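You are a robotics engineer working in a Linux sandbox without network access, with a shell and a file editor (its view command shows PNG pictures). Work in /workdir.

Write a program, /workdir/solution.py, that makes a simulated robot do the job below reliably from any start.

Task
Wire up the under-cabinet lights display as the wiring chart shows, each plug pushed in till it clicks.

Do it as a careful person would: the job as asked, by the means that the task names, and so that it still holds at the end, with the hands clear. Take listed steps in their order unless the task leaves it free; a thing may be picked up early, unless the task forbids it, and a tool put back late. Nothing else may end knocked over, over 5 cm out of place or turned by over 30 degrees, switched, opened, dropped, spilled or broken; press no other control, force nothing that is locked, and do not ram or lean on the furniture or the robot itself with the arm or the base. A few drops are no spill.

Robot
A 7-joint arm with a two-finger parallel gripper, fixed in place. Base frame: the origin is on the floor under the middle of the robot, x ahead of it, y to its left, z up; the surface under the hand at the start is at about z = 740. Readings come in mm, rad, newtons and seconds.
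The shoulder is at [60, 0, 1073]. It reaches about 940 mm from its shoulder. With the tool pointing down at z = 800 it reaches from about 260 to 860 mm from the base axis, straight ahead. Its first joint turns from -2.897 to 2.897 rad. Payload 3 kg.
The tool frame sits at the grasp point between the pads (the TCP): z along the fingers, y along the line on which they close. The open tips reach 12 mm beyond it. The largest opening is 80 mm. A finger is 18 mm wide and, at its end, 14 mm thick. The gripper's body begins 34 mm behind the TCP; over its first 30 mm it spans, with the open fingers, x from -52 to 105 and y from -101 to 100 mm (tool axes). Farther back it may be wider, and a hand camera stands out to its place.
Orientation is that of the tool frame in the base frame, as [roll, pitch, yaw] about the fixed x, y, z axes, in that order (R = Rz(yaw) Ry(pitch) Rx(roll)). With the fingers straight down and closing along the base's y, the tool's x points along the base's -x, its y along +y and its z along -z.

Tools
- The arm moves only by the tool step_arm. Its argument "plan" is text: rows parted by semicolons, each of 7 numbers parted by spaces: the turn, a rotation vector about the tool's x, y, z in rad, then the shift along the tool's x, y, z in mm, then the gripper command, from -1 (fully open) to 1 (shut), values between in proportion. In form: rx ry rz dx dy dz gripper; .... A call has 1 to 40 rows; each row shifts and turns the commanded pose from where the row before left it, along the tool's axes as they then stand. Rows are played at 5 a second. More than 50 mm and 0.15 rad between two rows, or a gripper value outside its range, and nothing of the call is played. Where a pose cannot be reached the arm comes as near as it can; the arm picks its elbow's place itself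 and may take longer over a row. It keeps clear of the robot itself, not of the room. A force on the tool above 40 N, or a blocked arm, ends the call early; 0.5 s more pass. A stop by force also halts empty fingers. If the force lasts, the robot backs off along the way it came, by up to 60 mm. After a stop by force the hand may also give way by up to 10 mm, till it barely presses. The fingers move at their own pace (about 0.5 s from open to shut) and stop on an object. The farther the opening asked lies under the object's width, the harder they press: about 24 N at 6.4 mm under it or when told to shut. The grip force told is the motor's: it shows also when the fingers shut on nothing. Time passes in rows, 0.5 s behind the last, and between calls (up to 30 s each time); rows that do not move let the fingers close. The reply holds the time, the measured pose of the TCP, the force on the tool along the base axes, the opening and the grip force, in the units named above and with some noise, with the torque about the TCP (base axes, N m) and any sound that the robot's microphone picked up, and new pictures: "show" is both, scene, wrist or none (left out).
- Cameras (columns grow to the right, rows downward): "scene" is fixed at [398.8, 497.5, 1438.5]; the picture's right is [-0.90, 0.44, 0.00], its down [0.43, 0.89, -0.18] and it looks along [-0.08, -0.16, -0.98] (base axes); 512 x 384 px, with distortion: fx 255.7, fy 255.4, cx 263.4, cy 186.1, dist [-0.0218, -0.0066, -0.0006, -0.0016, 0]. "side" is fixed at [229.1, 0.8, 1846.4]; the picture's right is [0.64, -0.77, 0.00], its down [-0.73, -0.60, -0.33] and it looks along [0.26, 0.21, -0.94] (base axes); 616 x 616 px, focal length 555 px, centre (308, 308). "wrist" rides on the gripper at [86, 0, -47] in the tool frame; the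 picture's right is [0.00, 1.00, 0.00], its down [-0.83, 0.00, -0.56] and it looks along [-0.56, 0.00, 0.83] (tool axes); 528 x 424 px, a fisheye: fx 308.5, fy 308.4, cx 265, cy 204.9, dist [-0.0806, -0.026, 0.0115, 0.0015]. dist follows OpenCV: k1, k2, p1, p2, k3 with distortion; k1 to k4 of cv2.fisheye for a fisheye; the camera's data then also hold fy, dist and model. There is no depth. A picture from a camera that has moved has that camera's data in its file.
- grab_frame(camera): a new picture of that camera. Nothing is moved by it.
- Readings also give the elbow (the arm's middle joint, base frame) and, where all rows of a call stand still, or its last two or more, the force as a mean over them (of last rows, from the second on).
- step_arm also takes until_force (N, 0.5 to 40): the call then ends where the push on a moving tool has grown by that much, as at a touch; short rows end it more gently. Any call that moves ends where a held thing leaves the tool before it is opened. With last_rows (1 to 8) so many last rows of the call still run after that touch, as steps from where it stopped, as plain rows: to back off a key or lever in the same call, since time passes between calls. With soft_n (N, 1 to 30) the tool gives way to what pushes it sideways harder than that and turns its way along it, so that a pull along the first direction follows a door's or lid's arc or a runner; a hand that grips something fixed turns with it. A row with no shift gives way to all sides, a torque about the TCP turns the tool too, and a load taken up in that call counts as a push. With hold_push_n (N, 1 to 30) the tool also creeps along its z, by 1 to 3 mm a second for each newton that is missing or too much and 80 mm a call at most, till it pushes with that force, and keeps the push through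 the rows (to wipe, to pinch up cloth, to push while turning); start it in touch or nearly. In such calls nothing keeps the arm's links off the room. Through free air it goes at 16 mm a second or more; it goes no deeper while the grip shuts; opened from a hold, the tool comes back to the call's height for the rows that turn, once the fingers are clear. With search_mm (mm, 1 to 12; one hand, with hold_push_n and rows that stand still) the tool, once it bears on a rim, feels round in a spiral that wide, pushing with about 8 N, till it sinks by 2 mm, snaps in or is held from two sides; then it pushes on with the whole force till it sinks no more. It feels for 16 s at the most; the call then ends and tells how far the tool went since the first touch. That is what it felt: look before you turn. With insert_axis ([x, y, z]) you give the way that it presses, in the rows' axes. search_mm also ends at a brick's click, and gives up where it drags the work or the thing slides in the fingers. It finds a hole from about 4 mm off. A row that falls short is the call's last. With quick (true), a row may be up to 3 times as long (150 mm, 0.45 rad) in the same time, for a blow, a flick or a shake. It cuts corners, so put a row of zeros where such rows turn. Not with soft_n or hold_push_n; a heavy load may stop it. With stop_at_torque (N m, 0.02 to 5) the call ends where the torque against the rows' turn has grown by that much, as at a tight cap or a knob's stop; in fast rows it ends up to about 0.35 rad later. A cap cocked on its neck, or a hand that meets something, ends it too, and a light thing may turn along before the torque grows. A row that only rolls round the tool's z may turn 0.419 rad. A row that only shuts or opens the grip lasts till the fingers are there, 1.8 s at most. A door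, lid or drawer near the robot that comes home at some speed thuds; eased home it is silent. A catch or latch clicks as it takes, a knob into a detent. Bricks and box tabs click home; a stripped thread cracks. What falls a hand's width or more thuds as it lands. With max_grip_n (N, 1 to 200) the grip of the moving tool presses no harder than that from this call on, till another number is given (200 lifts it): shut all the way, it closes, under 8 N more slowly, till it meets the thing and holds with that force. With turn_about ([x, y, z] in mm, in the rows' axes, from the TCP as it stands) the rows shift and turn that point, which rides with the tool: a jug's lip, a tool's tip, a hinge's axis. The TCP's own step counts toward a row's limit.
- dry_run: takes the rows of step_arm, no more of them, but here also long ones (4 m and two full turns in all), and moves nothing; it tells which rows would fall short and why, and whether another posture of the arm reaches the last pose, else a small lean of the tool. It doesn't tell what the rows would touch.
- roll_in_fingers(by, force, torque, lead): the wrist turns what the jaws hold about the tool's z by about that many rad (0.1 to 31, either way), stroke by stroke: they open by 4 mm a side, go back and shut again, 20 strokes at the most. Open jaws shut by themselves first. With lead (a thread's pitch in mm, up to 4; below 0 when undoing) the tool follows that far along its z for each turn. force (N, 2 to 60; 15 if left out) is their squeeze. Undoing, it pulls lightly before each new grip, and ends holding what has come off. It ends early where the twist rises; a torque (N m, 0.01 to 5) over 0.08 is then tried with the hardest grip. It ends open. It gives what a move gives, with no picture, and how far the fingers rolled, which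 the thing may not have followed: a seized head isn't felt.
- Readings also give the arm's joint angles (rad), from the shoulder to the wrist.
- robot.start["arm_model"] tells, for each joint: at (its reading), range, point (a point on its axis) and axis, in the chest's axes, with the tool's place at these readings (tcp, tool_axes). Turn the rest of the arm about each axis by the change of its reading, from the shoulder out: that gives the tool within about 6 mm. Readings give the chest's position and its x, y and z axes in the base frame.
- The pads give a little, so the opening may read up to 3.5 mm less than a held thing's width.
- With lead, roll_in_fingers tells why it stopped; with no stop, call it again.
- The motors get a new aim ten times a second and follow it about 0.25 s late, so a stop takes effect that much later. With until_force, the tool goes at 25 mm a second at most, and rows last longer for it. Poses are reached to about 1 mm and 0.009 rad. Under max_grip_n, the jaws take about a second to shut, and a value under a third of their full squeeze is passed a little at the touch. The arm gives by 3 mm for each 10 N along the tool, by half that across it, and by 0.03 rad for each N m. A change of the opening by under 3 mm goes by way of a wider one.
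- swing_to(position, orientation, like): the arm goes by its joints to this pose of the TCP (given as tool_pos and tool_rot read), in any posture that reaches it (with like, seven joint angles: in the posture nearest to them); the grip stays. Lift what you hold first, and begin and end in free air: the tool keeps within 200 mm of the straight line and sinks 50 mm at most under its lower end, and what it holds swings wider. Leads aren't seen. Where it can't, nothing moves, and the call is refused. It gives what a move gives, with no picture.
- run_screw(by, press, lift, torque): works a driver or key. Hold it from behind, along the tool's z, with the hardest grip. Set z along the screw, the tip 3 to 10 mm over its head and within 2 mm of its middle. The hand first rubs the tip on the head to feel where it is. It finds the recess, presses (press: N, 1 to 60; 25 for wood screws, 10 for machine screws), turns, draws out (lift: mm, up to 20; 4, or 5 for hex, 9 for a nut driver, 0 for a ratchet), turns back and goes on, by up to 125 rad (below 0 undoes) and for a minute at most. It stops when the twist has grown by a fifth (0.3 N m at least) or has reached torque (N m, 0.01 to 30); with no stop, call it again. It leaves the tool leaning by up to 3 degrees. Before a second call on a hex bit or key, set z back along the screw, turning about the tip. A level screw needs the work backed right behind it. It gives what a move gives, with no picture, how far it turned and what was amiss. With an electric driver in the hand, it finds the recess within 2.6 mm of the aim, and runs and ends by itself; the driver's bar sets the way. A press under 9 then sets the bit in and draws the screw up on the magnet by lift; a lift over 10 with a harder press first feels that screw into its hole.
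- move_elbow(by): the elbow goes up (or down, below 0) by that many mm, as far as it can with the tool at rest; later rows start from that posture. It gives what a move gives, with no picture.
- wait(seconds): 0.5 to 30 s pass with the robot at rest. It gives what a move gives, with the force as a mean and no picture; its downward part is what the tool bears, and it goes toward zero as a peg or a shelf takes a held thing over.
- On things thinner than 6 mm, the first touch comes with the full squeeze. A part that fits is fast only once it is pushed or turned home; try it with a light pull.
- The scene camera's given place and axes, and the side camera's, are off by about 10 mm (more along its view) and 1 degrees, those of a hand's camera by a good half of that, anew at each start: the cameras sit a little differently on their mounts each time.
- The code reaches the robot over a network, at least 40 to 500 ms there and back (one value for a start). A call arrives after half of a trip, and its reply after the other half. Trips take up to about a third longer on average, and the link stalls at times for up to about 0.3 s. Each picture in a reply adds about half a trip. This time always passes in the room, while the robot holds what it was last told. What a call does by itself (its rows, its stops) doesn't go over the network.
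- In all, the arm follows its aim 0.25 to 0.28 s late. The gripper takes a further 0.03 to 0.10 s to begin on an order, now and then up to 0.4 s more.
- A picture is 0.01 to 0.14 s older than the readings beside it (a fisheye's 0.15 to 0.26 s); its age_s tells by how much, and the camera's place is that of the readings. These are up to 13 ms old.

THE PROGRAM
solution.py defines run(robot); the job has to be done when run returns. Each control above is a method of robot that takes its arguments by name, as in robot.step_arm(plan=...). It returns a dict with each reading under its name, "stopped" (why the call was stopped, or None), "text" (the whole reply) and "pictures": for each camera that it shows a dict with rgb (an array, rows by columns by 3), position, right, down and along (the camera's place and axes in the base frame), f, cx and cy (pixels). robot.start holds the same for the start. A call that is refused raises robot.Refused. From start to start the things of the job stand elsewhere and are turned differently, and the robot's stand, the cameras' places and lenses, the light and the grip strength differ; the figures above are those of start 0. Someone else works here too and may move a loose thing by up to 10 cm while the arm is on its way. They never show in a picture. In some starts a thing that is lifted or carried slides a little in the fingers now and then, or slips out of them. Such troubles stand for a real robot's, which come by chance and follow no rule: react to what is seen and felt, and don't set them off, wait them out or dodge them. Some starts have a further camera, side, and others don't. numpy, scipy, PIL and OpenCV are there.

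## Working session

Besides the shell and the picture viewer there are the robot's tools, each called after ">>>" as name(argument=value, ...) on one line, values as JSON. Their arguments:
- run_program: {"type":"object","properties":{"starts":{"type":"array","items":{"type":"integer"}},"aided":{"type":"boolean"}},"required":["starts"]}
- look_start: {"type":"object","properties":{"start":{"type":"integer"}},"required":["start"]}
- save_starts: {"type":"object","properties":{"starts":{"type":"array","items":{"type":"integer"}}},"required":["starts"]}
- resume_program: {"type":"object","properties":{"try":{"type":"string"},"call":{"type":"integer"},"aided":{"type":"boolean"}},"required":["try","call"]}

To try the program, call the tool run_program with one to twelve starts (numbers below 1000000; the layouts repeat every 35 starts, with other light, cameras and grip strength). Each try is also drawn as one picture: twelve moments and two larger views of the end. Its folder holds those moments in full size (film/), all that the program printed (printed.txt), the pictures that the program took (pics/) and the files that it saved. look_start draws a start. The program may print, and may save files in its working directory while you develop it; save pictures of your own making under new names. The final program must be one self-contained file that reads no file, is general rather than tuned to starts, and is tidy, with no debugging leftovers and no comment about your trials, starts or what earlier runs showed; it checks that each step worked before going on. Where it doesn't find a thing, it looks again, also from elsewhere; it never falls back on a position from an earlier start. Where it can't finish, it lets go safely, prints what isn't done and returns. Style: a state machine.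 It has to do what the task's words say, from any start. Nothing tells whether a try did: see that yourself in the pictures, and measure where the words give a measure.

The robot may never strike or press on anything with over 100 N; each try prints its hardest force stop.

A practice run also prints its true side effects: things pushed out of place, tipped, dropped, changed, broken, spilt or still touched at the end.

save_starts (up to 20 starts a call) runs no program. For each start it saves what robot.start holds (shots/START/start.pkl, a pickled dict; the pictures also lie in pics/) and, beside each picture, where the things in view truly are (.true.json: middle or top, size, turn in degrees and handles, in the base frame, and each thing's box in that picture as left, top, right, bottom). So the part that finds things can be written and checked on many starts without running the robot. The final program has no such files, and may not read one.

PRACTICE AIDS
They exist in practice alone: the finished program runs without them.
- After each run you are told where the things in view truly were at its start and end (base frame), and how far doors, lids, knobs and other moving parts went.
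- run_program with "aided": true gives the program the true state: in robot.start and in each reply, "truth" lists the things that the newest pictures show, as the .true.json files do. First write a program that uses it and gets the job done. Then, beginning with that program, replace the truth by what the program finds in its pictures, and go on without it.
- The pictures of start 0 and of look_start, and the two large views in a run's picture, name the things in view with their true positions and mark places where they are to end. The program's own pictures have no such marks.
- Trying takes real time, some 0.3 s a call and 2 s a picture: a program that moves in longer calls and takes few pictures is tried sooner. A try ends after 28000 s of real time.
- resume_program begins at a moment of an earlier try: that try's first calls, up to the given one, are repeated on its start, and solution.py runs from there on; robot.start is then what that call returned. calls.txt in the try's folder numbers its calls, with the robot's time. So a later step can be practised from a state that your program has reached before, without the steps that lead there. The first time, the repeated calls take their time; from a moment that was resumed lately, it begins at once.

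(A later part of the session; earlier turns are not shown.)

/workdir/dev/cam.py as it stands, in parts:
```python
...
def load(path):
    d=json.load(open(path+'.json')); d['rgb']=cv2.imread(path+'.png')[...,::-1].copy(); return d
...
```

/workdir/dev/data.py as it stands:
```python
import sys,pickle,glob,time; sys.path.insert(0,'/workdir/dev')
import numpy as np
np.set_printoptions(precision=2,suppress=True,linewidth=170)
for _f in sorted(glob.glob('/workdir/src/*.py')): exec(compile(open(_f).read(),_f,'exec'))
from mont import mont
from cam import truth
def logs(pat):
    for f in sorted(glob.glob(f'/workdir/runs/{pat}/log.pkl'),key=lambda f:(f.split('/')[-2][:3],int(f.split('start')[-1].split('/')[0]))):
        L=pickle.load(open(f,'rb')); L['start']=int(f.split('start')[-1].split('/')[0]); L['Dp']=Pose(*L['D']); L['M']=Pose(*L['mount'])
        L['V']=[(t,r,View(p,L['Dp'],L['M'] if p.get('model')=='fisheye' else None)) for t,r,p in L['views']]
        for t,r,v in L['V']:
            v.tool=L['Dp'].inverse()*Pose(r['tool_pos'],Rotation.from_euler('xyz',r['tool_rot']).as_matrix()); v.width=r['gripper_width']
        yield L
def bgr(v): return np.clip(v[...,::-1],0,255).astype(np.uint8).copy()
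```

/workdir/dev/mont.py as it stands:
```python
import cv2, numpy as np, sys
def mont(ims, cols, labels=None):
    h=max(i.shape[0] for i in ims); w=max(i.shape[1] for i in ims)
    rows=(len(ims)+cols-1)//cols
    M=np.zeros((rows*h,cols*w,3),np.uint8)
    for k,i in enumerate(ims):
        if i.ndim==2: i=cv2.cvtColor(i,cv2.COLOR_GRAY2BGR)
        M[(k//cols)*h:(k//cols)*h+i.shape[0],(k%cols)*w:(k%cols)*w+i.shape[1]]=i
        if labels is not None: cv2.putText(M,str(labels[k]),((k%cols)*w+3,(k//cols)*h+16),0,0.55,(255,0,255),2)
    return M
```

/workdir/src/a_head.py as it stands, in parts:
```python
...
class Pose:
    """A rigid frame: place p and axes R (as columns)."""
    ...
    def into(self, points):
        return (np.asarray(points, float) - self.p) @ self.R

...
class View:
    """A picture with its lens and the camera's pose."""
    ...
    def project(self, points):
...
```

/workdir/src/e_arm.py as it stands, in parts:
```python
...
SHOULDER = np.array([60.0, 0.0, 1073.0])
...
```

View /workdir/start0/pics/000_side.png

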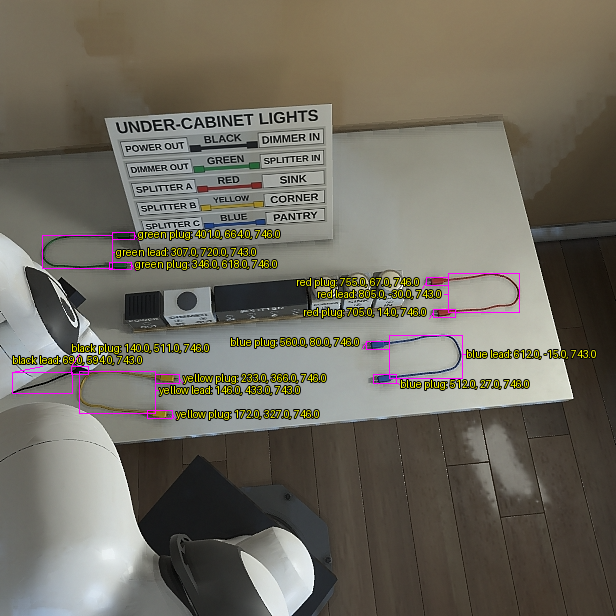

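View /workdir/runs/011_start3/film.png

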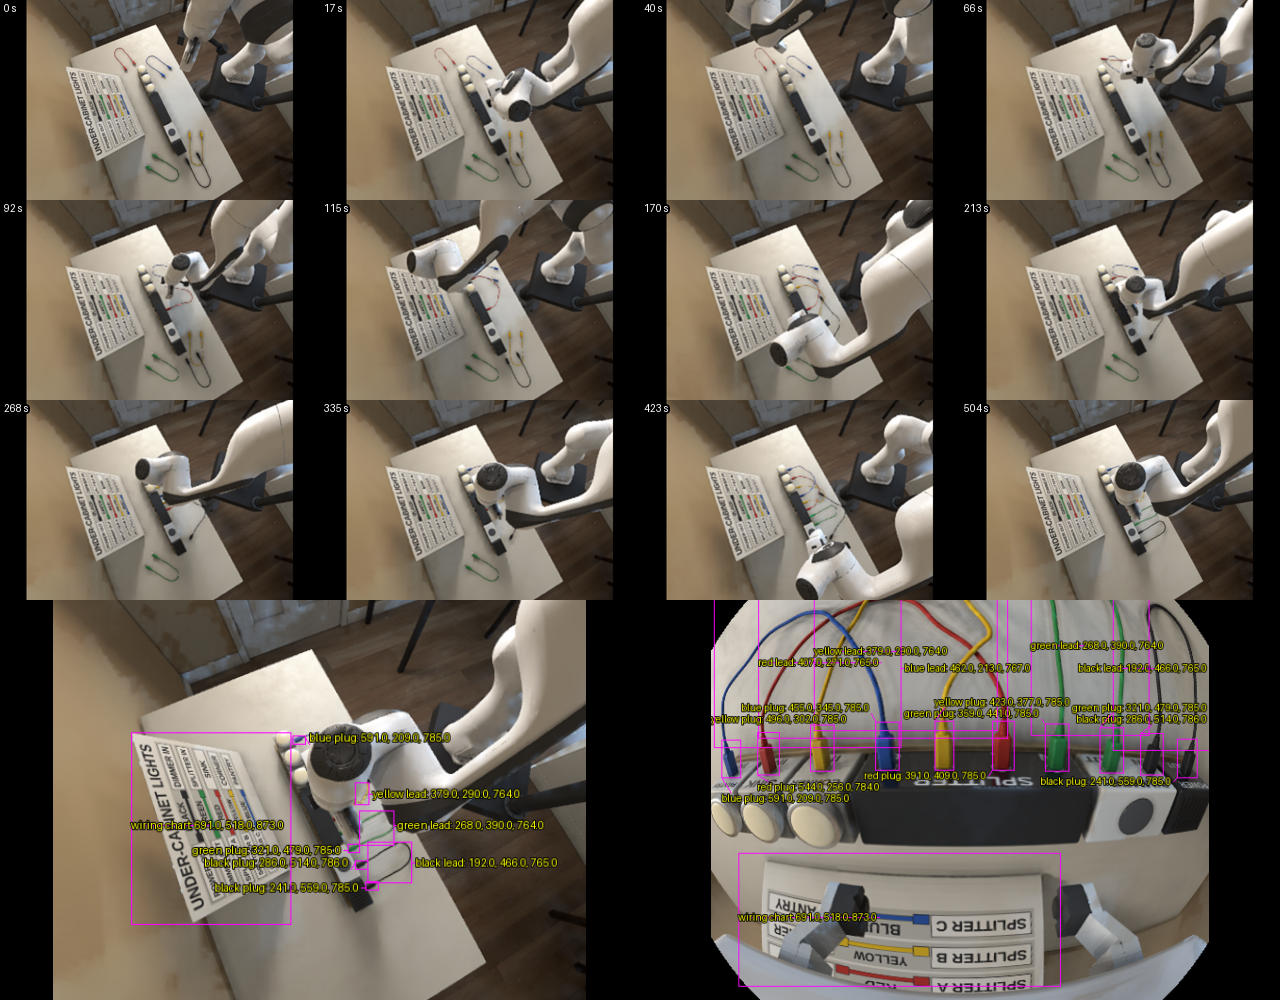

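View /workdir/runs/011_start19/film.png

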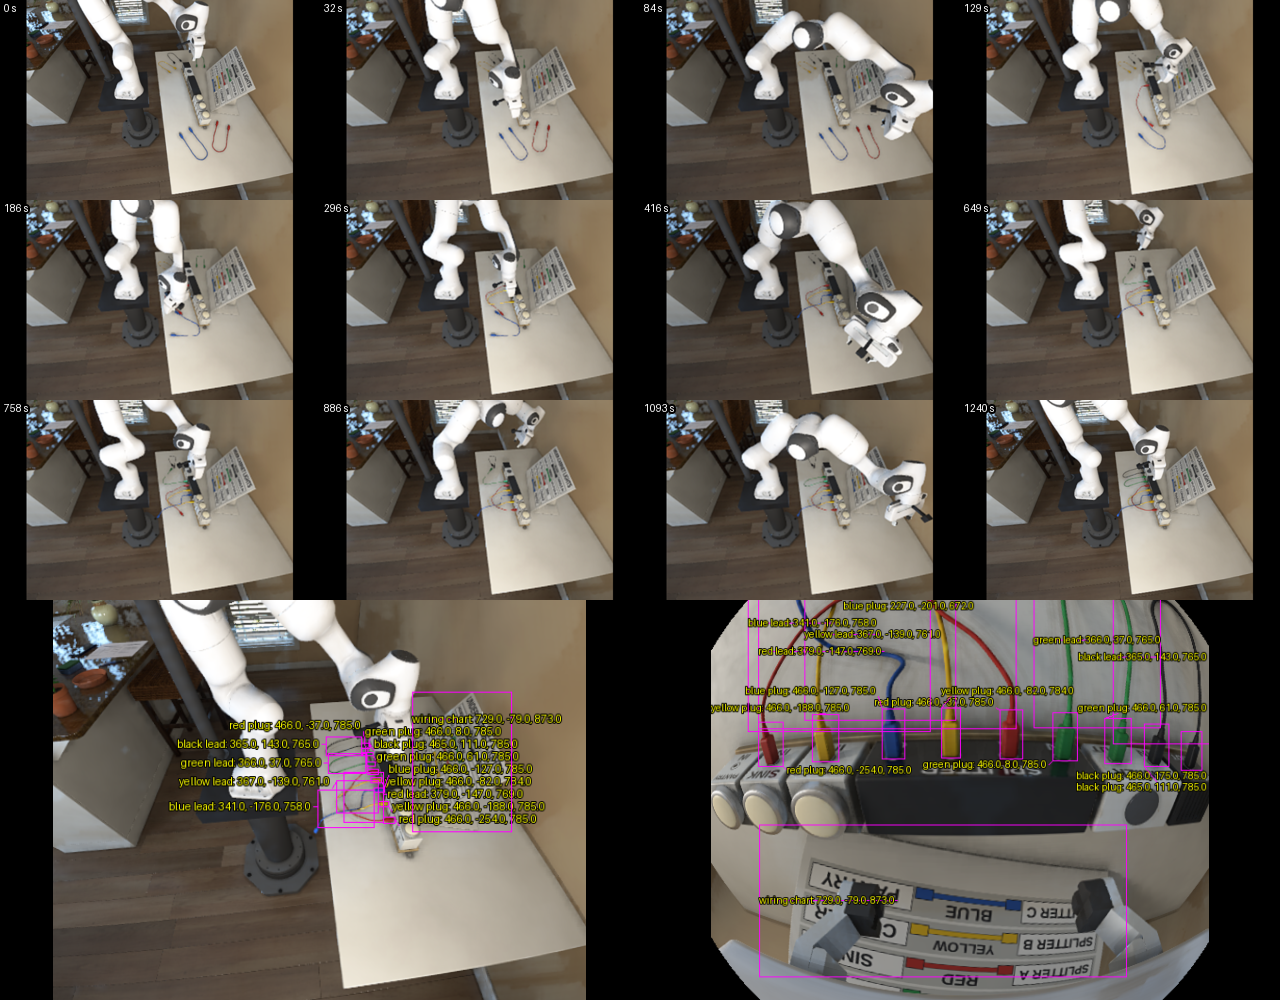

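```bash
cd /workdir && cut -c1-190 runs/011_start19/out.txt | head -90
```

```text
37 v12 measure_display [2s] [480.5 176.1 740.5] -90.1 mount [-8.  -3.6 -9.6] sh [ 176.6 -420.3  332.5]
41 v13 read_chart [1s] (231.0 153.0 0.0|-14 0) True
54 v15 find_plug [1s] red->4 (523.0 116.1 6.4|149 0) partner (560.2 178.1 6.3|148 0) err (-0.8 -0.5 -0.9|-0 -0)
64 v15 choose_grip [1s] skew 0.30 tilt 0.30 z 13.1 cost 2.5 SHIFT th 4.0 at [576.5  84.2  13.1] to (562.0 105.7 6.4|-173 0)
71 v16 take [0s] w 3.0 inhand (-1.0 0.6 -0.9|1 -0) q [-0.8  0.8  0.1  1.7  0.3  0.8 -2.2]
77 v16 shift [0s] 
85 v17 find_plug [1s] red->4 (562.3 106.2 6.4|-174 0) partner (560.2 180.2 6.3|176 0) err (-0.7 0.1 -0.9|0 -0)
93 v17 choose_grip [0s] skew 0.00 tilt 0.12 z 14.2 cost 0.0
98 v18 take [0s] w 12.4 inhand (-0.7 -0.2 0.1|0 -0) q [-0.7  0.8  0.1  1.7  0.1  0.7 -2.4]
117 v18 carry [0s] w 12.4 inhand (-0.3 0.6 0.3|0 -0) q [-0.3  0.3  0.1  2.8 -0.6 -0.   0.3]
124 v18 push_in [0s] ['(213.1 -14.2 44.5|90 0)', '(517.1 -51.9 8.5|45 -3)']
137 v21 find_plug [1s] red->8 (517.3 -52.0 6.5|44 0) partner None err (-0.0 0.2 2.0|1 -3)
145 v21 choose_grip [1s] skew 0.30 tilt 0.30 z 13.1 cost 3.8 SHIFT th 4.0 at [ 441.2 -101.7   13.1] to (404.7 -87.5 6.5|61 0)
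   ~~ stopped in row 9: the force on the tool passed its limit at 40 N (the readings are from af
152 v22 take [0s] w 2.6 inhand (-2.5 -13.0 1.0|-15 -5) q [-1.4  0.5  0.5  2.5 -2.   0.2  2. ]
160 v22 shift [0s] 
   ~~ dry row 1, 3 (row 1: the arm would meet the robot's body; short by 10.0 mm and 0.052 rad; another posture of the arm reaches the last pose)
   ~~ dry row 3 (row 3: the arm can't take that pose from this posture; short by 6.0 mm and 0.105 rad; another posture of the arm reaches the last pose)
   ~~ dry row 1, 2 (row 1: the arm would meet the robot's body; short by 18.0 mm and 0.07 rad; another posture of the arm reaches the last pose)
   ~~ dry row 1, 3 (row 1: the arm would meet the robot's body; short by 10.0 mm and 0.052 rad; another posture of the arm reaches the last pose)
   ~~ dry row 3 (row 3: the arm can't take that pose from this posture; short by 6.0 mm and 0.105 rad; another posture of the arm reaches the last pose)
   ~~ dry row 1, 2 (row 1: the arm would meet the robot's body; short by 18.0 mm and 0.07 rad; another posture of the arm reaches the last pose)
   ~~ dry row 1, 3 (row 1: the arm would meet the robot's body; short by 10.0 mm and 0.052 rad; another posture of the arm reaches the last pose)
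   ~~ dry row 3 (row 3: the arm can't take that pose from this posture; short by 6.0 mm and 0.105 rad; another posture of the arm reaches the last pose)
   ~~ dry row 1, 2 (row 1: the arm would meet the robot's body; short by 18.0 mm and 0.07 rad; another posture of the arm reaches the last pose)
   ~~ dry row 1, 3 (row 1: the arm would meet the robot's body; short by 10.0 mm and 0.052 rad; another posture of the arm reaches the last pose)
   ~~ dry row 3 (row 3: the arm can't take that pose from this posture; short by 6.0 mm and 0.105 rad; another posture of the arm reaches the last pose)
   ~~ dry row 1, 2 (row 1: the arm would meet the robot's body; short by 18.0 mm and 0.07 rad; another posture of the arm reaches the last pose)
   ~~ SHORT out of reach, approached as far as the arm can: row 3 (row 3: the arm would meet the robot's body; short by 13.0 mm and 0.035 rad)
166 v22 find_plug FAILED red at (347.7 -157.4 78.0|-143 -13) 12.5 ['(213.1 -14.2 44.5|90 0)', '(420.2 -103.0 5.5|34 0)'] [-1.9  0.1  1.1  2.9 -1.7  0.2  1.8]
!! FIND_PLUG: the arm fell short of its aim
172 v22 recover [0s] 
176 v23 find_plug [0s] red->8 (419.6 -103.3 6.6|34 -0) partner None err (0.6 -0.1 -1.0|-0 0)
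182 v23 choose_grip [0s] skew 0.00 tilt -0.00 z 11.0 cost 1.1 SHIFT th 4.0 at [ 383.  -127.7   11. ] to (379.0 -92.2 6.6|54 -0)
186 v24 take FAILED red at (383.7 -127.7 21.0|-146 -0) 16.6 ['(213.1 -14.2 44.5|90 0)', '(420.2 -103.0 5.5|34 0)'] [-0.5  0.3 -0.1  2.8  0.4  0.   0.1]
!! TAKE: the hand met something on its way down
192 v24 recover [0s] 
215 v28 find_plug [2s] yellow->7 (-7.9 -118.3 6.5|36 -0) partner (-50.2 -60.1 6.5|36 -0) err (-0.0 -0.2 -1.0|0 0)
222 v28 choose_grip [0s] skew 0.00 tilt 0.12 z 14.2 cost 0.0
229 v29 take [0s] w 12.3 inhand (-0.0 -0.0 -1.0|0 0) q [ 0.8  0.3 -0.3  2.8 -0.5  0.   2. ]
244 v29 carry [0s] w 12.3 inhand (-0.2 0.5 -0.9|-0 0) q [ 0.1  0.3 -0.4  2.6  1.   0.2 -1.2]
   ~~ stopped in row 3: it sank and bears again, or is held from two sides; the commanded pose i
   ~~ search 5 [6.9, 0.1, 0.7] snap
254 v29 push_in [0s] ['(153.2 -120.3 5.5|145 0)', '(364.1 -14.1 44.5|90 -1)']
267 v32 find_plug [1s] yellow->5 (152.9 -120.1 6.5|145 0) partner None err (-0.4 -0.1 -1.0|-0 -0)
276 v32 choose_grip [0s] skew 0.55 tilt 0.12 z 14.2 cost 3.8
281 v33 take [0s] w 12.1 inhand (3.2 -0.2 0.0|0 2) q [ 2.7 -0.3 -2.8  3.  -0.1 -0.1 -1.5]
292 v33 carry [0s] w 12.1 inhand (3.6 0.2 -0.4|1 2) q [ 1.   0.5 -1.   2.6  1.4  0.4 -1.3]
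299 v33 push_in [0s] ['(258.1 -14.2 43.5|91 2)', '(364.1 -14.1 44.5|90 0)']
   swing [-0.2 -0.1  0.   2.7  0.   0.6 -0.2]
320 v36 find_plug [1s] blue->6 (566.9 -176.2 6.5|-99 0) partner (413.7 -126.5 6.4|-137 -0) err (-0.4 0.3 -0.9|1 -0)
330 v36 choose_grip [0s] skew 0.20 tilt 0.12 z 14.2 cost 0.8
335 v37 take [0s] w 12.4 inhand (0.6 0.4 0.1|0 1) q [-0.3  0.6 -0.5  2.4  0.5  0.4  1.8]
352 v37 carry [0s] w 12.4 inhand (1.0 0.2 0.5|-0 1) q [-0.3  0.3  0.   2.7  0.5  0.  -0.8]
359 v37 push_in [0s] ['(303.1 -14.1 44.5|91 1)', '(396.4 -253.0 -57.5|56 -68)']
431 v49 find_plug FAILED blue at (-259.2 -7.7 187.3|-90 29) 80.0 ['(303.1 -14.1 44.5|91 1)', '(396.4 -253.0 -57.5|56 -68)'] [0.5 0.5 0.2 1.7 0.2 1.3 0.6]
!! FIND_PLUG: found no loose blue plug
436 v49 recover [0s] 
448 v51 find_plug [2s] green->3 (-63.7 146.9 6.4|-16 0) partner (-44.3 216.4 6.3|-15 0) err (0.4 0.6 -0.9|-0 -0)
455 v51 choose_grip [0s] skew 0.20 tilt 0.12 z 14.2 cost 0.6
461 v52 take [0s] w 12.4 inhand (-1.4 -0.0 0.1|-1 1) q [ 0.8  0.8 -0.4  1.9  0.4  0.6  1.9]
481 v52 carry [0s] w 12.4 inhand (-1.1 0.5 -0.5|-0 0) q [ 2.3 -0.4 -2.5  2.7 -1.3  0.2  1. ]
   ~~ stopped in row 3: it sank and bears again, or is held from two sides; the commanded pose i
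   ~~ search 5 [6.6, -0.3, 0.6] snap
490 v52 push_in [0s] ['(-104.9 -46.6 10.5|152 -10)', '(168.1 -14.3 44.5|90 -1)']
513 v55 find_plug [1s] green->2 (-105.7 -47.6 6.6|147 -0) partner None err (-0.2 -1.3 3.9|5 -10)
520 v55 choose_grip [0s] skew 0.37 tilt 0.12 z 17.8 cost 3.0
524 v56 take FAILED green at (-102.0 -48.5 25.6|-12 -7) 29.0 ['(-104.9 -46.6 10.5|152 -10)', '(168.1 -14.3 44.5|90 -1)'] [ 2.6 -0.9 -2.2  2.4 -1.4  0.6  0.2]
!! TAKE: the hand met something on its way down
   swing [-0.2 -0.2  0.   2.7  0.   0.6 -0.2]
535 v56 recover [0s] 
540 v57 find_plug [0s] green->2 (-105.7 -47.6 6.6|147 -0) partner None err (-0.1 -1.3 3.9|5 -10)
548 v57 choose_grip [1s] skew 0.30 tilt -0.00 z 16.8 cost 3.1 SHIFT th 13.0 at [-104.   -48.7   16.8] to (20.4 -122.8 6.6|-127 -0)
552 v58 take FAILED green at (-104.5 -47.4 24.5|-16 0) 27.2 ['(-105.9 -46.6 10.5|153 -10)', '(168.1 -14.3 44.5|90 -1)'] [ 0.3  0.5  0.3  2.4 -0.5  0.3 -0.3]
!! TAKE: the hand met something on its way down
559 v58 recover [0s] 
564 v59 find_plug [0s] green->2 (-105.9 -47.8 6.6|149 -0) partner None err (0.6 -1.0 3.9|4 -10)
571 v59 choose_grip [0s] skew 0.20 tilt 0.04 z 17.2 cost 2.7
576 v60 take FAILED green at (-103.6 -48.8 25.0|-20 -2) 25.1 ['(-105.9 -46.6 10.5|153 -10)', '(168.1 -14.3 44.5|90 -1)'] [ 0.2  0.5  0.4  2.5 -0.6  0.2 -0.2]
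!! TAKE: the hand met something on its way down
583 v60 recover [0s] 
589 v61 find_plug [0s] green->2 (-105.9 -47.7 6.6|150 -0) partner None err (0.5 -0.9 3.9|3 -10)
596 v61 choose_grip [1s] skew -0.30 tilt 0.30 z 13.1 cost 3.2 SHIFT th 4.0 at [-38.9 -86.   13.1] to (-30.1 -84.4 6.6|113 -0)
602 v62 take [0s] w 2.3 inhand (-2.1 14.7 2.9|19 -11) q [-0.   0.6  0.7  2.7  0.7 -0.5 -0.9]
609 v62 shift [0s] 
   ~~ dry row 2 (row 2: the arm can't take that pose from this posture; short by 17.0 mm and 0.087 rad; another posture of the arm reaches the last pose)
782 v81 find_plug FAILED black at (610.2 254.0 193.1|13 29) 80.1 ['(-71.8 -64.6 5.5|-15 0)', '(-96.8 -78.6 5.5|15 0)'] [-1.   1.   0.8  1.3 -1.3  1.  -1.7]
!! FIND_PLUG: found no loose black plug
790 v81 recover [0s] 
800 v83 find_plug [1s] red->8 (424.9 -97.2 6.5|26 0) partner None err (-0.1 -0.8 -0.9|-0 -0)
```

```bash
cd /workdir && cat dev/cam.py | head -40; cat > /tmp/c.py <<'E'
import sys; sys.path.insert(0,'/workdir/dev')
from data import *
D=pickle.load(open('/workdir/dev/D.pkl','rb'))
print(type(D), D[0])
E
python3 /tmp/c.py; which gcc cc g++ clang; ls runs/009_start19 runs/010_start4; cat runs/010_start4/printed.txt | cut -c1-200 | head -60
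```

```text
import numpy as np, cv2, json, pickle
class Cam:
    def __init__(s, d):
        s.p=np.array(d['position'],float); s.R=np.array([d['right'],d['down'],d['along']],float).T
        u,_,vt=np.linalg.svd(s.R); s.R=u@vt
        s.f=d['f']; s.fy=d.get('fy',d['f']); s.c=np.array([d['cx'],d['cy']]); s.model=d.get('model'); s.dist=np.array(d.get('dist',[0]*5),float)
        s.K=np.array([[s.f,0,s.c[0]],[0,s.fy,s.c[1]],[0,0,1.]]); s.rgb=d.get('rgb')
    def proj(s,P):
        q=(np.asarray(P,float)-s.p)@s.R
        if s.model=='fisheye':
            r=np.hypot(q[...,0],q[...,1])+1e-12; t=np.arctan2(r,q[...,2]); k=s.dist; t2=t*t
            td=t*(1+t2*(k[0]+t2*(k[1]+t2*(k[2]+t2*k[3]))))
            x=q[...,0]*td/r;y=q[...,1]*td/r
        else:
            a=q[...,0]/q[...,2];b=q[...,1]/q[...,2];r2=a*a+b*b;k=s.dist
            g=1+r2*(k[0]+r2*(k[1]+r2*k[4]))
            x=a*g+2*k[2]*a*b+k[3]*(r2+2*a*a); y=b*g+k[2]*(r2+2*b*b)+2*k[3]*a*b
        return np.stack([x*s.f+s.c[0],y*s.fy+s.c[1]],-1)
    def ray(s,uv):
        uv=np.asarray(uv,float).reshape(-1,1,2)
        n=(cv2.fisheye.undistortPoints(uv,s.K,s.dist) if s.model=='fisheye' else cv2.undistortPoints(uv,s.K,s.dist)).reshape(-1,2)
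        d=np.c_[n,np.ones(len(n))]@s.R.T
        return d/np.linalg.norm(d,axis=1)[:,None]
    def hit(s,uv,z):
        d=s.ray(uv); return s.p+d*((z-s.p[2])/d[:,2])[:,None]
def load(path):
    d=json.load(open(path+'.json')); d['rgb']=cv2.imread(path+'.png')[...,::-1].copy(); return d
def truth(i):
    out={}
    for c in ('scene','wrist','side'):
        for t in json.load(open(f'/workdir/shots/{i}/pics/000_{c}.true.json'))['things']:
            out[(t['name'],tuple(t.get('centre',t.get('top',[]))))]=t
    return list(out.values())
<class 'dict'> (array([292.06, 454.07, 740.  ]), array([[ 0.67,  0.74,  0.  ],
       [-0.74,  0.67,  0.  ],
       [ 0.  ,  0.  ,  1.  ]]))
runs/009_start19:
calls.txt
film
film.png
pics
printed.txt
solution.py

runs/010_start4:
calls.txt
film
film.png
out.txt
pics
printed.txt
solution.pywhich: no gcc in (/usr/local/sbin:/usr/local/bin:/usr/sbin:/usr/bin:/sbin:/bin)
which: no cc in (/usr/local/sbin:/usr/local/bin:/usr/sbin:/usr/bin:/sbin:/bin)
which: no g++ in (/usr/local/sbin:/usr/local/bin:/usr/sbin:/usr/bin:/sbin:/bin)
which: no clang in (/usr/local/sbin:/usr/local/bin:/usr/sbin:/usr/bin:/sbin:/bin)
```

```bash
cd /workdir && cat > /tmp/c.py <<'E'
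import sys; sys.path.insert(0,'/workdir/dev')
from data import *
D=pickle.load(open('/workdir/dev/D.pkl','rb'))
ims=[];lab=[]
for i in range(40):
    s=pickle.load(open(f'/workdir/shots/{i}/start.pkl','rb')); Dp=Pose(*D[i])
    P=s['pictures']
    print(i,'sh',Dp.into(SHOULDER)[:2].round(),*[(n,Dp.into(P[n]['position']).round()) for n in P if n!='wrist'])
    if 'side' in P:
        v=View(P['side']); px=v.project(np.array(P['scene']['position']))
        if (px>40).all() and (px<np.array(v.rgb.shape[1::-1])-40).all() and v.pose.into(P['scene']['position'])[2]>50:
            im=bgr(v.rgb); cv2.circle(im,tuple(int(a) for a in px),25,(0,0,255),1); ims.append(cv2.resize(im,(400,400))); lab.append(str(i))
print(lab)
if ims: cv2.imwrite('/workdir/v/a.png',mont(ims[:6],3,lab[:6]))
E
python3 /tmp/c.py | sed 's/array//g'; cut -c1-220 runs/010_start4/out.txt | head -50
```

```text
0 sh [ 182. -476.] ('scene', ([ 39., 108., 698.])) ('side', ([ 295., -350., 1106.]))
1 sh [ 100. -521.] ('scene', ([-210.,   65.,  700.])) ('side', ([-611., -386., 1146.]))
2 sh [ 259. -489.] ('scene', ([ 959., -683.,  708.])) ('side', ([ 784., -576.,  889.]))
3 sh [ 250. -549.] ('scene', ([150.,  45., 699.])) ('side', ([-380., -415.,  850.]))
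4 sh [ 160. -423.] ('scene', ([ 665., -101.,  700.])) ('side', ([ 408., -336., 1133.]))
5 sh [ 174. -376.] ('scene', ([ 674., -227.,  701.])) ('side', ([ 779., -419.,  960.]))
6 sh [ 199. -531.] ('scene', ([ 97.,  64., 698.])) ('side', ([ 742., -633.,  826.]))
7 sh [  76. -414.] ('scene', ([ 575., -269.,  540.])) ('side', ([ 379., -270., 1145.]))
8 sh [ 108. -361.] ('scene', ([-371.,    2.,  702.])) ('side', ([-422., -375.,  796.]))
9 sh [ 178. -418.] ('scene', ([682., -94., 700.])) ('side', ([ 463., -383., 1136.]))
10 sh [ 183. -482.] ('scene', ([ 771., -576.,  703.])) ('side', ([  87., -481., 1458.]))
11 sh [ 255. -494.] ('scene', ([154., 100., 699.])) ('side', ([-230., -541.,  888.]))
12 sh [ 139. -538.] ('scene', ([ 37.,  54., 699.])) ('side', ([ -58., -439., 1452.]))
13 sh [ 127. -366.] ('scene', ([ 620., -375.,  700.])) ('side', ([1029., -508.,  672.]))
14 sh [ 259. -414.] ('scene', ([ 752., -257.,  700.])) ('side', ([-521., -523.,  679.]))
15 sh [ 277. -456.] ('scene', ([ 770., -118.,  700.])) ('side', ([ 923., -572.,  663.]))
16 sh [ 120. -418.] ('scene', ([ 749., -213.,  540.])) ('side', ([ 314., -330., 1126.]))
17 sh [ 187. -489.] ('scene', ([-295.,  -55.,  702.])) ('side', ([ 412., -228., 1146.]))
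18 sh [ 148. -424.] ('scene', ([-498., -279.,  705.])) ('side', ([ 787., -614.,  775.]))
19 sh [ 184. -434.] ('scene', ([ 819., -251.,  701.])) ('side', ([ 898., -595.,  647.]))
20 sh [ 143. -551.] ('scene', ([-307.,  -84.,  702.])) ('side', ([-681., -712.,  959.]))
21 sh [ 212. -502.] ('scene', ([  6., 201., 698.])) ('side', ([ 507., -424., 1089.]))
22 sh [ 118. -434.] ('scene', ([-367., -256.,  701.])) ('side', ([ 368., -661., 1419.]))
23 sh [ 166. -430.] ('scene', ([ 818., -112.,  702.])) ('side', ([ 340., -354., 1114.]))
24 sh [ 312. -472.] ('scene', ([ 951., -455.,  543.])) ('side', ([-595., -741.,  967.]))
25 sh [ 112. -422.] ('scene', ([-529., -402.,  703.])) ('side', ([ 455., -394., 1095.]))
26 sh [ 224. -514.] ('scene', ([ 43., 191., 539.])) ('side', ([ 170., -370., 1502.]))
27 sh [ 283. -535.] ('scene', ([ 30., 148., 699.])) ('side', ([ 976., -421.,  744.]))
28 sh [ 204. -493.] ('scene', ([ -3., 208., 699.])) ('side', ([ 256., -312., 1122.]))
29 sh [ 242. -498.] ('scene', ([ 36., 199., 540.])) ('side', ([ 394., -549., 1459.]))
30 sh [ 265. -462.] ('scene', ([-378., -125.,  700.])) ('side', ([-521., -368.,  823.]))
31 sh [  77. -390.] ('scene', ([ 570., -412.,  701.])) ('side', ([ 753., -576.,  862.]))
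32 sh [  70. -426.] ('scene', ([-579., -281.,  702.])) ('side', ([ 347., -366., 1151.]))
33 sh [ 187. -372.] ('scene', ([ 829., -207.,  702.])) ('side', ([ 450., -342., 1094.]))
34 sh [ 295. -432.] ('scene', ([ 786., -437.,  702.])) ('side', ([ 398., -249., 1156.]))
35 sh [ 170. -482.] ('scene', ([-11., 223., 700.])) ('side', ([ 353., -390., 1095.]))
36 sh [ 127. -564.] ('scene', ([-244.,  -17.,  541.])) ('side', ([ 242., -355., 1121.]))
37 sh [ 225. -490.] ('scene', ([ 812., -582.,  707.])) ('side', ([ 548., -317., 1102.]))
38 sh [ 250. -540.] ('scene', ([148.,  50., 699.])) ('side', ([ -50., -480., 1404.]))
39 sh [ 189. -410.] ('scene', ([ 676., -225.,  543.])) ('side', ([ 563., -298., 1100.]))
['1', '5', '7', '12', '26', '29', '31', '38', '39']
[[-2.86234, 2.86234], [-1.72788, 1.72788], [-2.86234, 2.86234], [0.10472, 3.03687], [-2.86234, 2.86234], [-0.57596, 3.12414], [-3.64774, 2.07694]]
[0.271, -0.175, -0.45, 2.634, -0.124, 0.67, -0.11]
{'stopped': None, 'text': 'would fall short: row 2, 3 (row 2: joint 4 at its end (1 is at the shoulder); short by 125.0 mm and 0.401 rad; no clear posture reaches the last pose from here; it does with the tool turned by 
{'stopped': None, 'text': 'would fall short: row 2, 3 (row 2: joint 2, 4 at its end (1 is at the shoulder); short by 107.0 mm and 0.977 rad; another posture of the arm reaches the last pose)', 'would fall short': 'row 2,
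190 ['would fall short: row 2, 3 (row 2: joint 4 at its end (1 is ', 'would fall short: row 2, 3 (row 2: joint 2, 4 at its end (1 ', 'would fall short: row 2, 3 (row 2: joint 2, 4 at its end (1 ', 'would fall short: row 
230 ['would fall short: row 2, 3 (row 2: the arm would meet the ro', 'would fall short: row 2, 3 (row 2: the arm would meet the ro', 'would fall short: row 2, 3 (row 2: the arm would meet the ro', 'would fall short: row 
300 ['every row is in reach', 'every row is in reach', 'every row is in reach', 'every row is in reach', 'would fall short: row 2 (row 2: the arm would meet the robot', 'every row is in reach', 'every row is in reach']
450 ['every row is in reach', 'every row is in reach', 'every row is in reach', 'every row is in reach', 'every row is in reach', 'every row is in reach', 'every row is in reach']
600 ['every row is in reach', 'every row is in reach', 'every row is in reach', 'every row is in reach', 'would fall short: row 2, 3 (row 2: joint 2, 7 at its end (1 ', 'every row is in reach', 'every row is in reach']
720 ['every row is in reach', 'every row is in reach', 'every row is in reach', 'would fall short: row 2, 3 (row 2: joint 7 at its end (1 is ', 'would fall short: row 2, 3 (row 2: joint 7 at its end (1 is ', 'every row i
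{'stopped': None, 'text': 'would fall short: row 2, 3 (row 2: joint 7 at its end (1 is at the shoulder); short by 59.0 mm and 0.314 rad; no clear posture reaches the last pose from here; it does with the tool turned by [
780 ['every row is in reach', 'every row is in reach', 'would fall short: row 3 (row 3: joint 2, 7 at its end (1 is ', 'would fall short: row 2, 3 (row 2: joint 7 at its end (1 is ', 'would fall short: row 2, 3 (row 2: j
[1.148, -0.71, -1.103, 3.033, -1.005, 0.764, -2.541] [53.8, -191.0, 1337.5] 23.2 [43.6 37.9 13.6]
[0.646, -0.216, -0.838, 2.621, -0.258, 0.688, -0.01] 29.6
[-1.031, -1.515, 1.47, 3.033, 1.573, 1.454, -0.99] [-32.9, 310.6, 1099.4] 34.1 [29.8 63.8 21.4]
[-1.663, -1.344, 1.4, 2.51, 1.293, 1.491, -1.075] 35.9
t: 40.0
tool_pos: [476.0, -70.6, 939.7]
tool_rot: [-3.14, 0.0, -3.105]
wrist_force: [0.3, 1.1, -0.5]
wrist_torque: [0.01, 0.01, -0.02]
gripper_width: 79.8
gripper_force: 0.1
joint angles: [0.241, -0.171, -0.419, 2.634, -0.115, 0.667, -0.119]
elbow: [87.2, -29.0, 1396.7]
chest position: [0.0, -0.0, 1072.9]
chest axes: [[1.0, 0.0, 0.0], [0.0, 1.0, 0.0], [0.0, 0.0, 1.0]]
[476.  -70.3 940. ]
```

View /workdir/v/a.png

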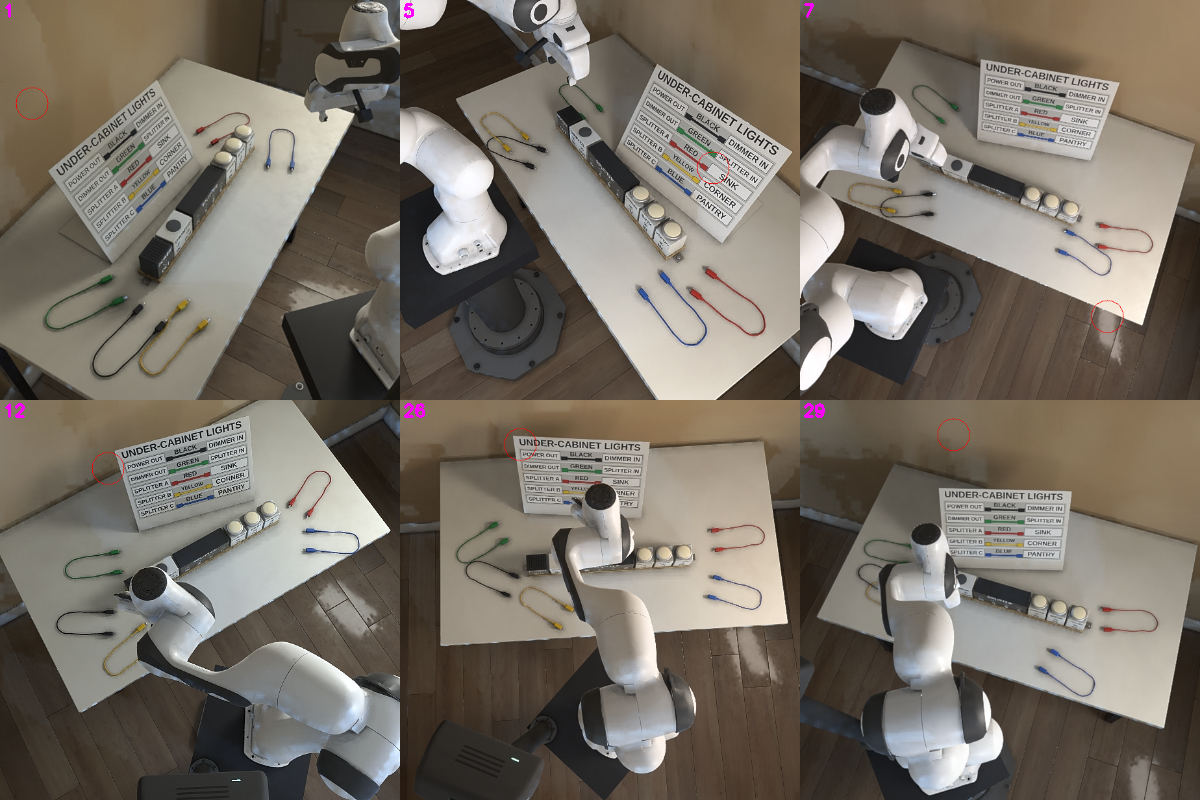

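```bash
cd /workdir; cut -c1-200 runs/009_start19/printed.txt | head -60; sed -n '/^def run/,$p' runs/009_start19/solution.py | head -70
```

```text
start 80.0 [0.2 0.1 0.1] ['[ 574.7 -129.6    6. ] -153 0', '[542.4 -64.7   6. ] -153 0'] [(array([650. , -49.9,   3. ]), 746.0)] []
50 12.2 [0.  0.  0.1] ['[ 574.7 -129.6   56. ] -153 0', '[542.4 -64.7   6. ] -153 0'] [(array([649.1, -53.9,  18. ]), 796.0)] []
100 12.2 [ 0.2 -0.2  0.1] ['[ 575.7 -129.5  106. ] -153 0', '[539.3 -59.8   9. ] -160 0'] [(array([650.5, -63.9,  40. ]), 846.0)] []
150 12.2 [-0.1  0.  -0.2] ['[ 573.7 -129.6  156. ] -153 0', '[537.1 -53.8   6. ] 160 0'] [(array([648.9, -76.9,  66. ]), 896.0)] []
200 12.2 [-0.1 -0.3 -0.2] ['[ 574.7 -129.6  206. ] -153 0', '[535.1 -54.9  10. ] 94 -15'] [(array([643. , -78.2, 103. ]), 946.0)] []
250 12.2 [-0.2  0.3  0.2] ['[ 573.7 -129.6  256. ] -153 0', '[533.1 -56.   13. ] 97 -29'] [(array([632.1, -82.5, 137. ]), 996.0)] []
300 12.2 [ 0.1 -0.4  0.1] ['[ 575.7 -129.5  305. ] -153 0', '[611.4 -63.3  21. ] 65 -59'] [(array([656.6, -94.7, 182. ]), 1045.0)] []
340 12.2 [ 0.  -0.1  0. ] ['[ 574.7 -128.6  346. ] -153 0', '[631.  -78.6  24. ] 41 -81'] [(array([ 641.8, -101.2,  206. ]), 1086.0)] []
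250 12.2 [ 0.3 -0.1 -0.1] ['[ 573.7 -129.6  256. ] -153 0', '[643.  -78.2  17. ] 62 -43'] [(array([ 684.9, -104.7,  159. ]), 995.0)] []
150 12.2 [ 0.1  0.2 -0.4] ['[ 573.7 -129.6  155. ] -153 0', '[637.6 -68.3   9. ] 107 -12'] [(array([697.3, -86.3,  96. ]), 895.0)] []
50 12.2 [-0.  -0.1 -0.1] ['[ 573.7 -129.6   56. ] -153 0', '[553.4 -63.3   6. ] -166 0'] [(array([659.6, -68.6,  17. ]), 796.0)] []
2 12.2 [-0.  -0.  -0.1] ['[ 573.7 -129.6    9. ] -153 0', '[553.4 -63.3   6. ] -166 0'] [(array([660.5, -64.5,   3. ]), 748.0)] []
stopped in row 9: the force on the tool changed by as much as was asked; the commanded pose now lies on the row's line, as far along as the tool got [586.7  72.   12.4]
pinch 2.3 [-0.3 -0.1 -0.3] ['[513.2 113.4   6. ] 151 0', '[548.  176.7   6. ] 151 0'] [(array([619.9,  95.1,   3. ]), 746.0)] []
drag 2.3 [-0.2 -0.2 -0.5] ['[600.5  78.5   9. ] 156 -9', '[605.4 138.7   6. ] 157 0'] [(array([697.8,  69.8,   7. ]), 755.0)] []
turn 2.3 [-0.2 -0.1  0.3] ['[592.7  44.2   9. ] 176 -9', '[606.4 138.7   6. ] 166 0'] [(array([701.5,  80. ,   8. ]), 755.0)] []
end 19.5 [-0.6 -0.3 -0.4] ['[593.7  44.2   6. ] 177 0', '[606.4 138.7   6. ] 167 0'] [(array([701.5,  79. ,   3. ]), 746.0)] []
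def run(robot):
    np.set_printoptions(precision=1,suppress=True,linewidth=160)
    arm=Arm(robot); tr=list(robot.start['truth'])
    s,D=display_from_above(View(robot.start['pictures']['scene']))
    arm.move(arm.eased(D*hand((245,-40,250),F,-0.15)),rest=1)
    arm.use_frame(D)
    def look(c='wrist'):
        r=robot.grab_frame(camera=c); tr[:]=r['truth']
    def true(c): return [plug_pose(*arm.frame.into(t['centre']),np.radians(t['yaw']+90)-arm.frame.yaw,np.radians(t['tilt']-90)) for t in tr if t['name']==c+' plug']
    def fmt(p): return f'{p.p} {np.degrees(p.yaw):.0f} {np.degrees(np.arcsin(p.R[2,0])):.0f}'
    def rep(tag,c):
        look('side' if 'side' in robot.start['pictures'] else 'scene'); print(tag,arm.width,arm.force,[fmt(p) for p in true(c)],[(arm.frame.into(t['centre']),t['top_z']) for t in tr if t['name']==c+' lead'],arm.sounds)
    red=min(true('red'),key=lambda p:p.p[1])
    plug=min(true('blue'),key=lambda p:p.p[1]); rep('start','blue')
    arm.jaws=1-24/40
    G=hand((*plug.out((-2,0,0))[:2],14.2),plug.yaw,TILT)
    arm.move(G.shifted(UP*130),G.shifted(UP*14)); arm.play(arm.route([G],step=3),until_force=4); arm.open_to(0)
    for h in (50,100,150,200,250,300,340):
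        arm.move(G.shifted(UP*h),step=12,rest=3); rep(h,'blue'); look()
    for h in (250,150,50,2):
        arm.move(G.shifted(UP*h),step=12,rest=3); rep(h,'blue')
    look()
    arm.open_to(20); arm.move(G.shifted(UP*130))
    G=hand((*red.out((-85,0,0))[:2],13.0),red.yaw,0)
    arm.move(G.shifted(UP*130),G.shifted(UP*14)); print(arm.play(arm.route([G.shifted(-UP*4)],step=2),until_force=3),arm.pose.p); arm.open_to(0); look(); rep('pinch','red')
    arm.move(G.shifted(UP*12),G.shifted((90,-30,12)),step=12); rep('drag','red')
    arm.move(hand(arm.aim.p,red.yaw+.6,0),swing=.08); rep('turn','red'); look()
    arm.open_to(20); arm.move(arm.aim.shifted(UP*130),rest=1);  rep('end','red'); look()
```

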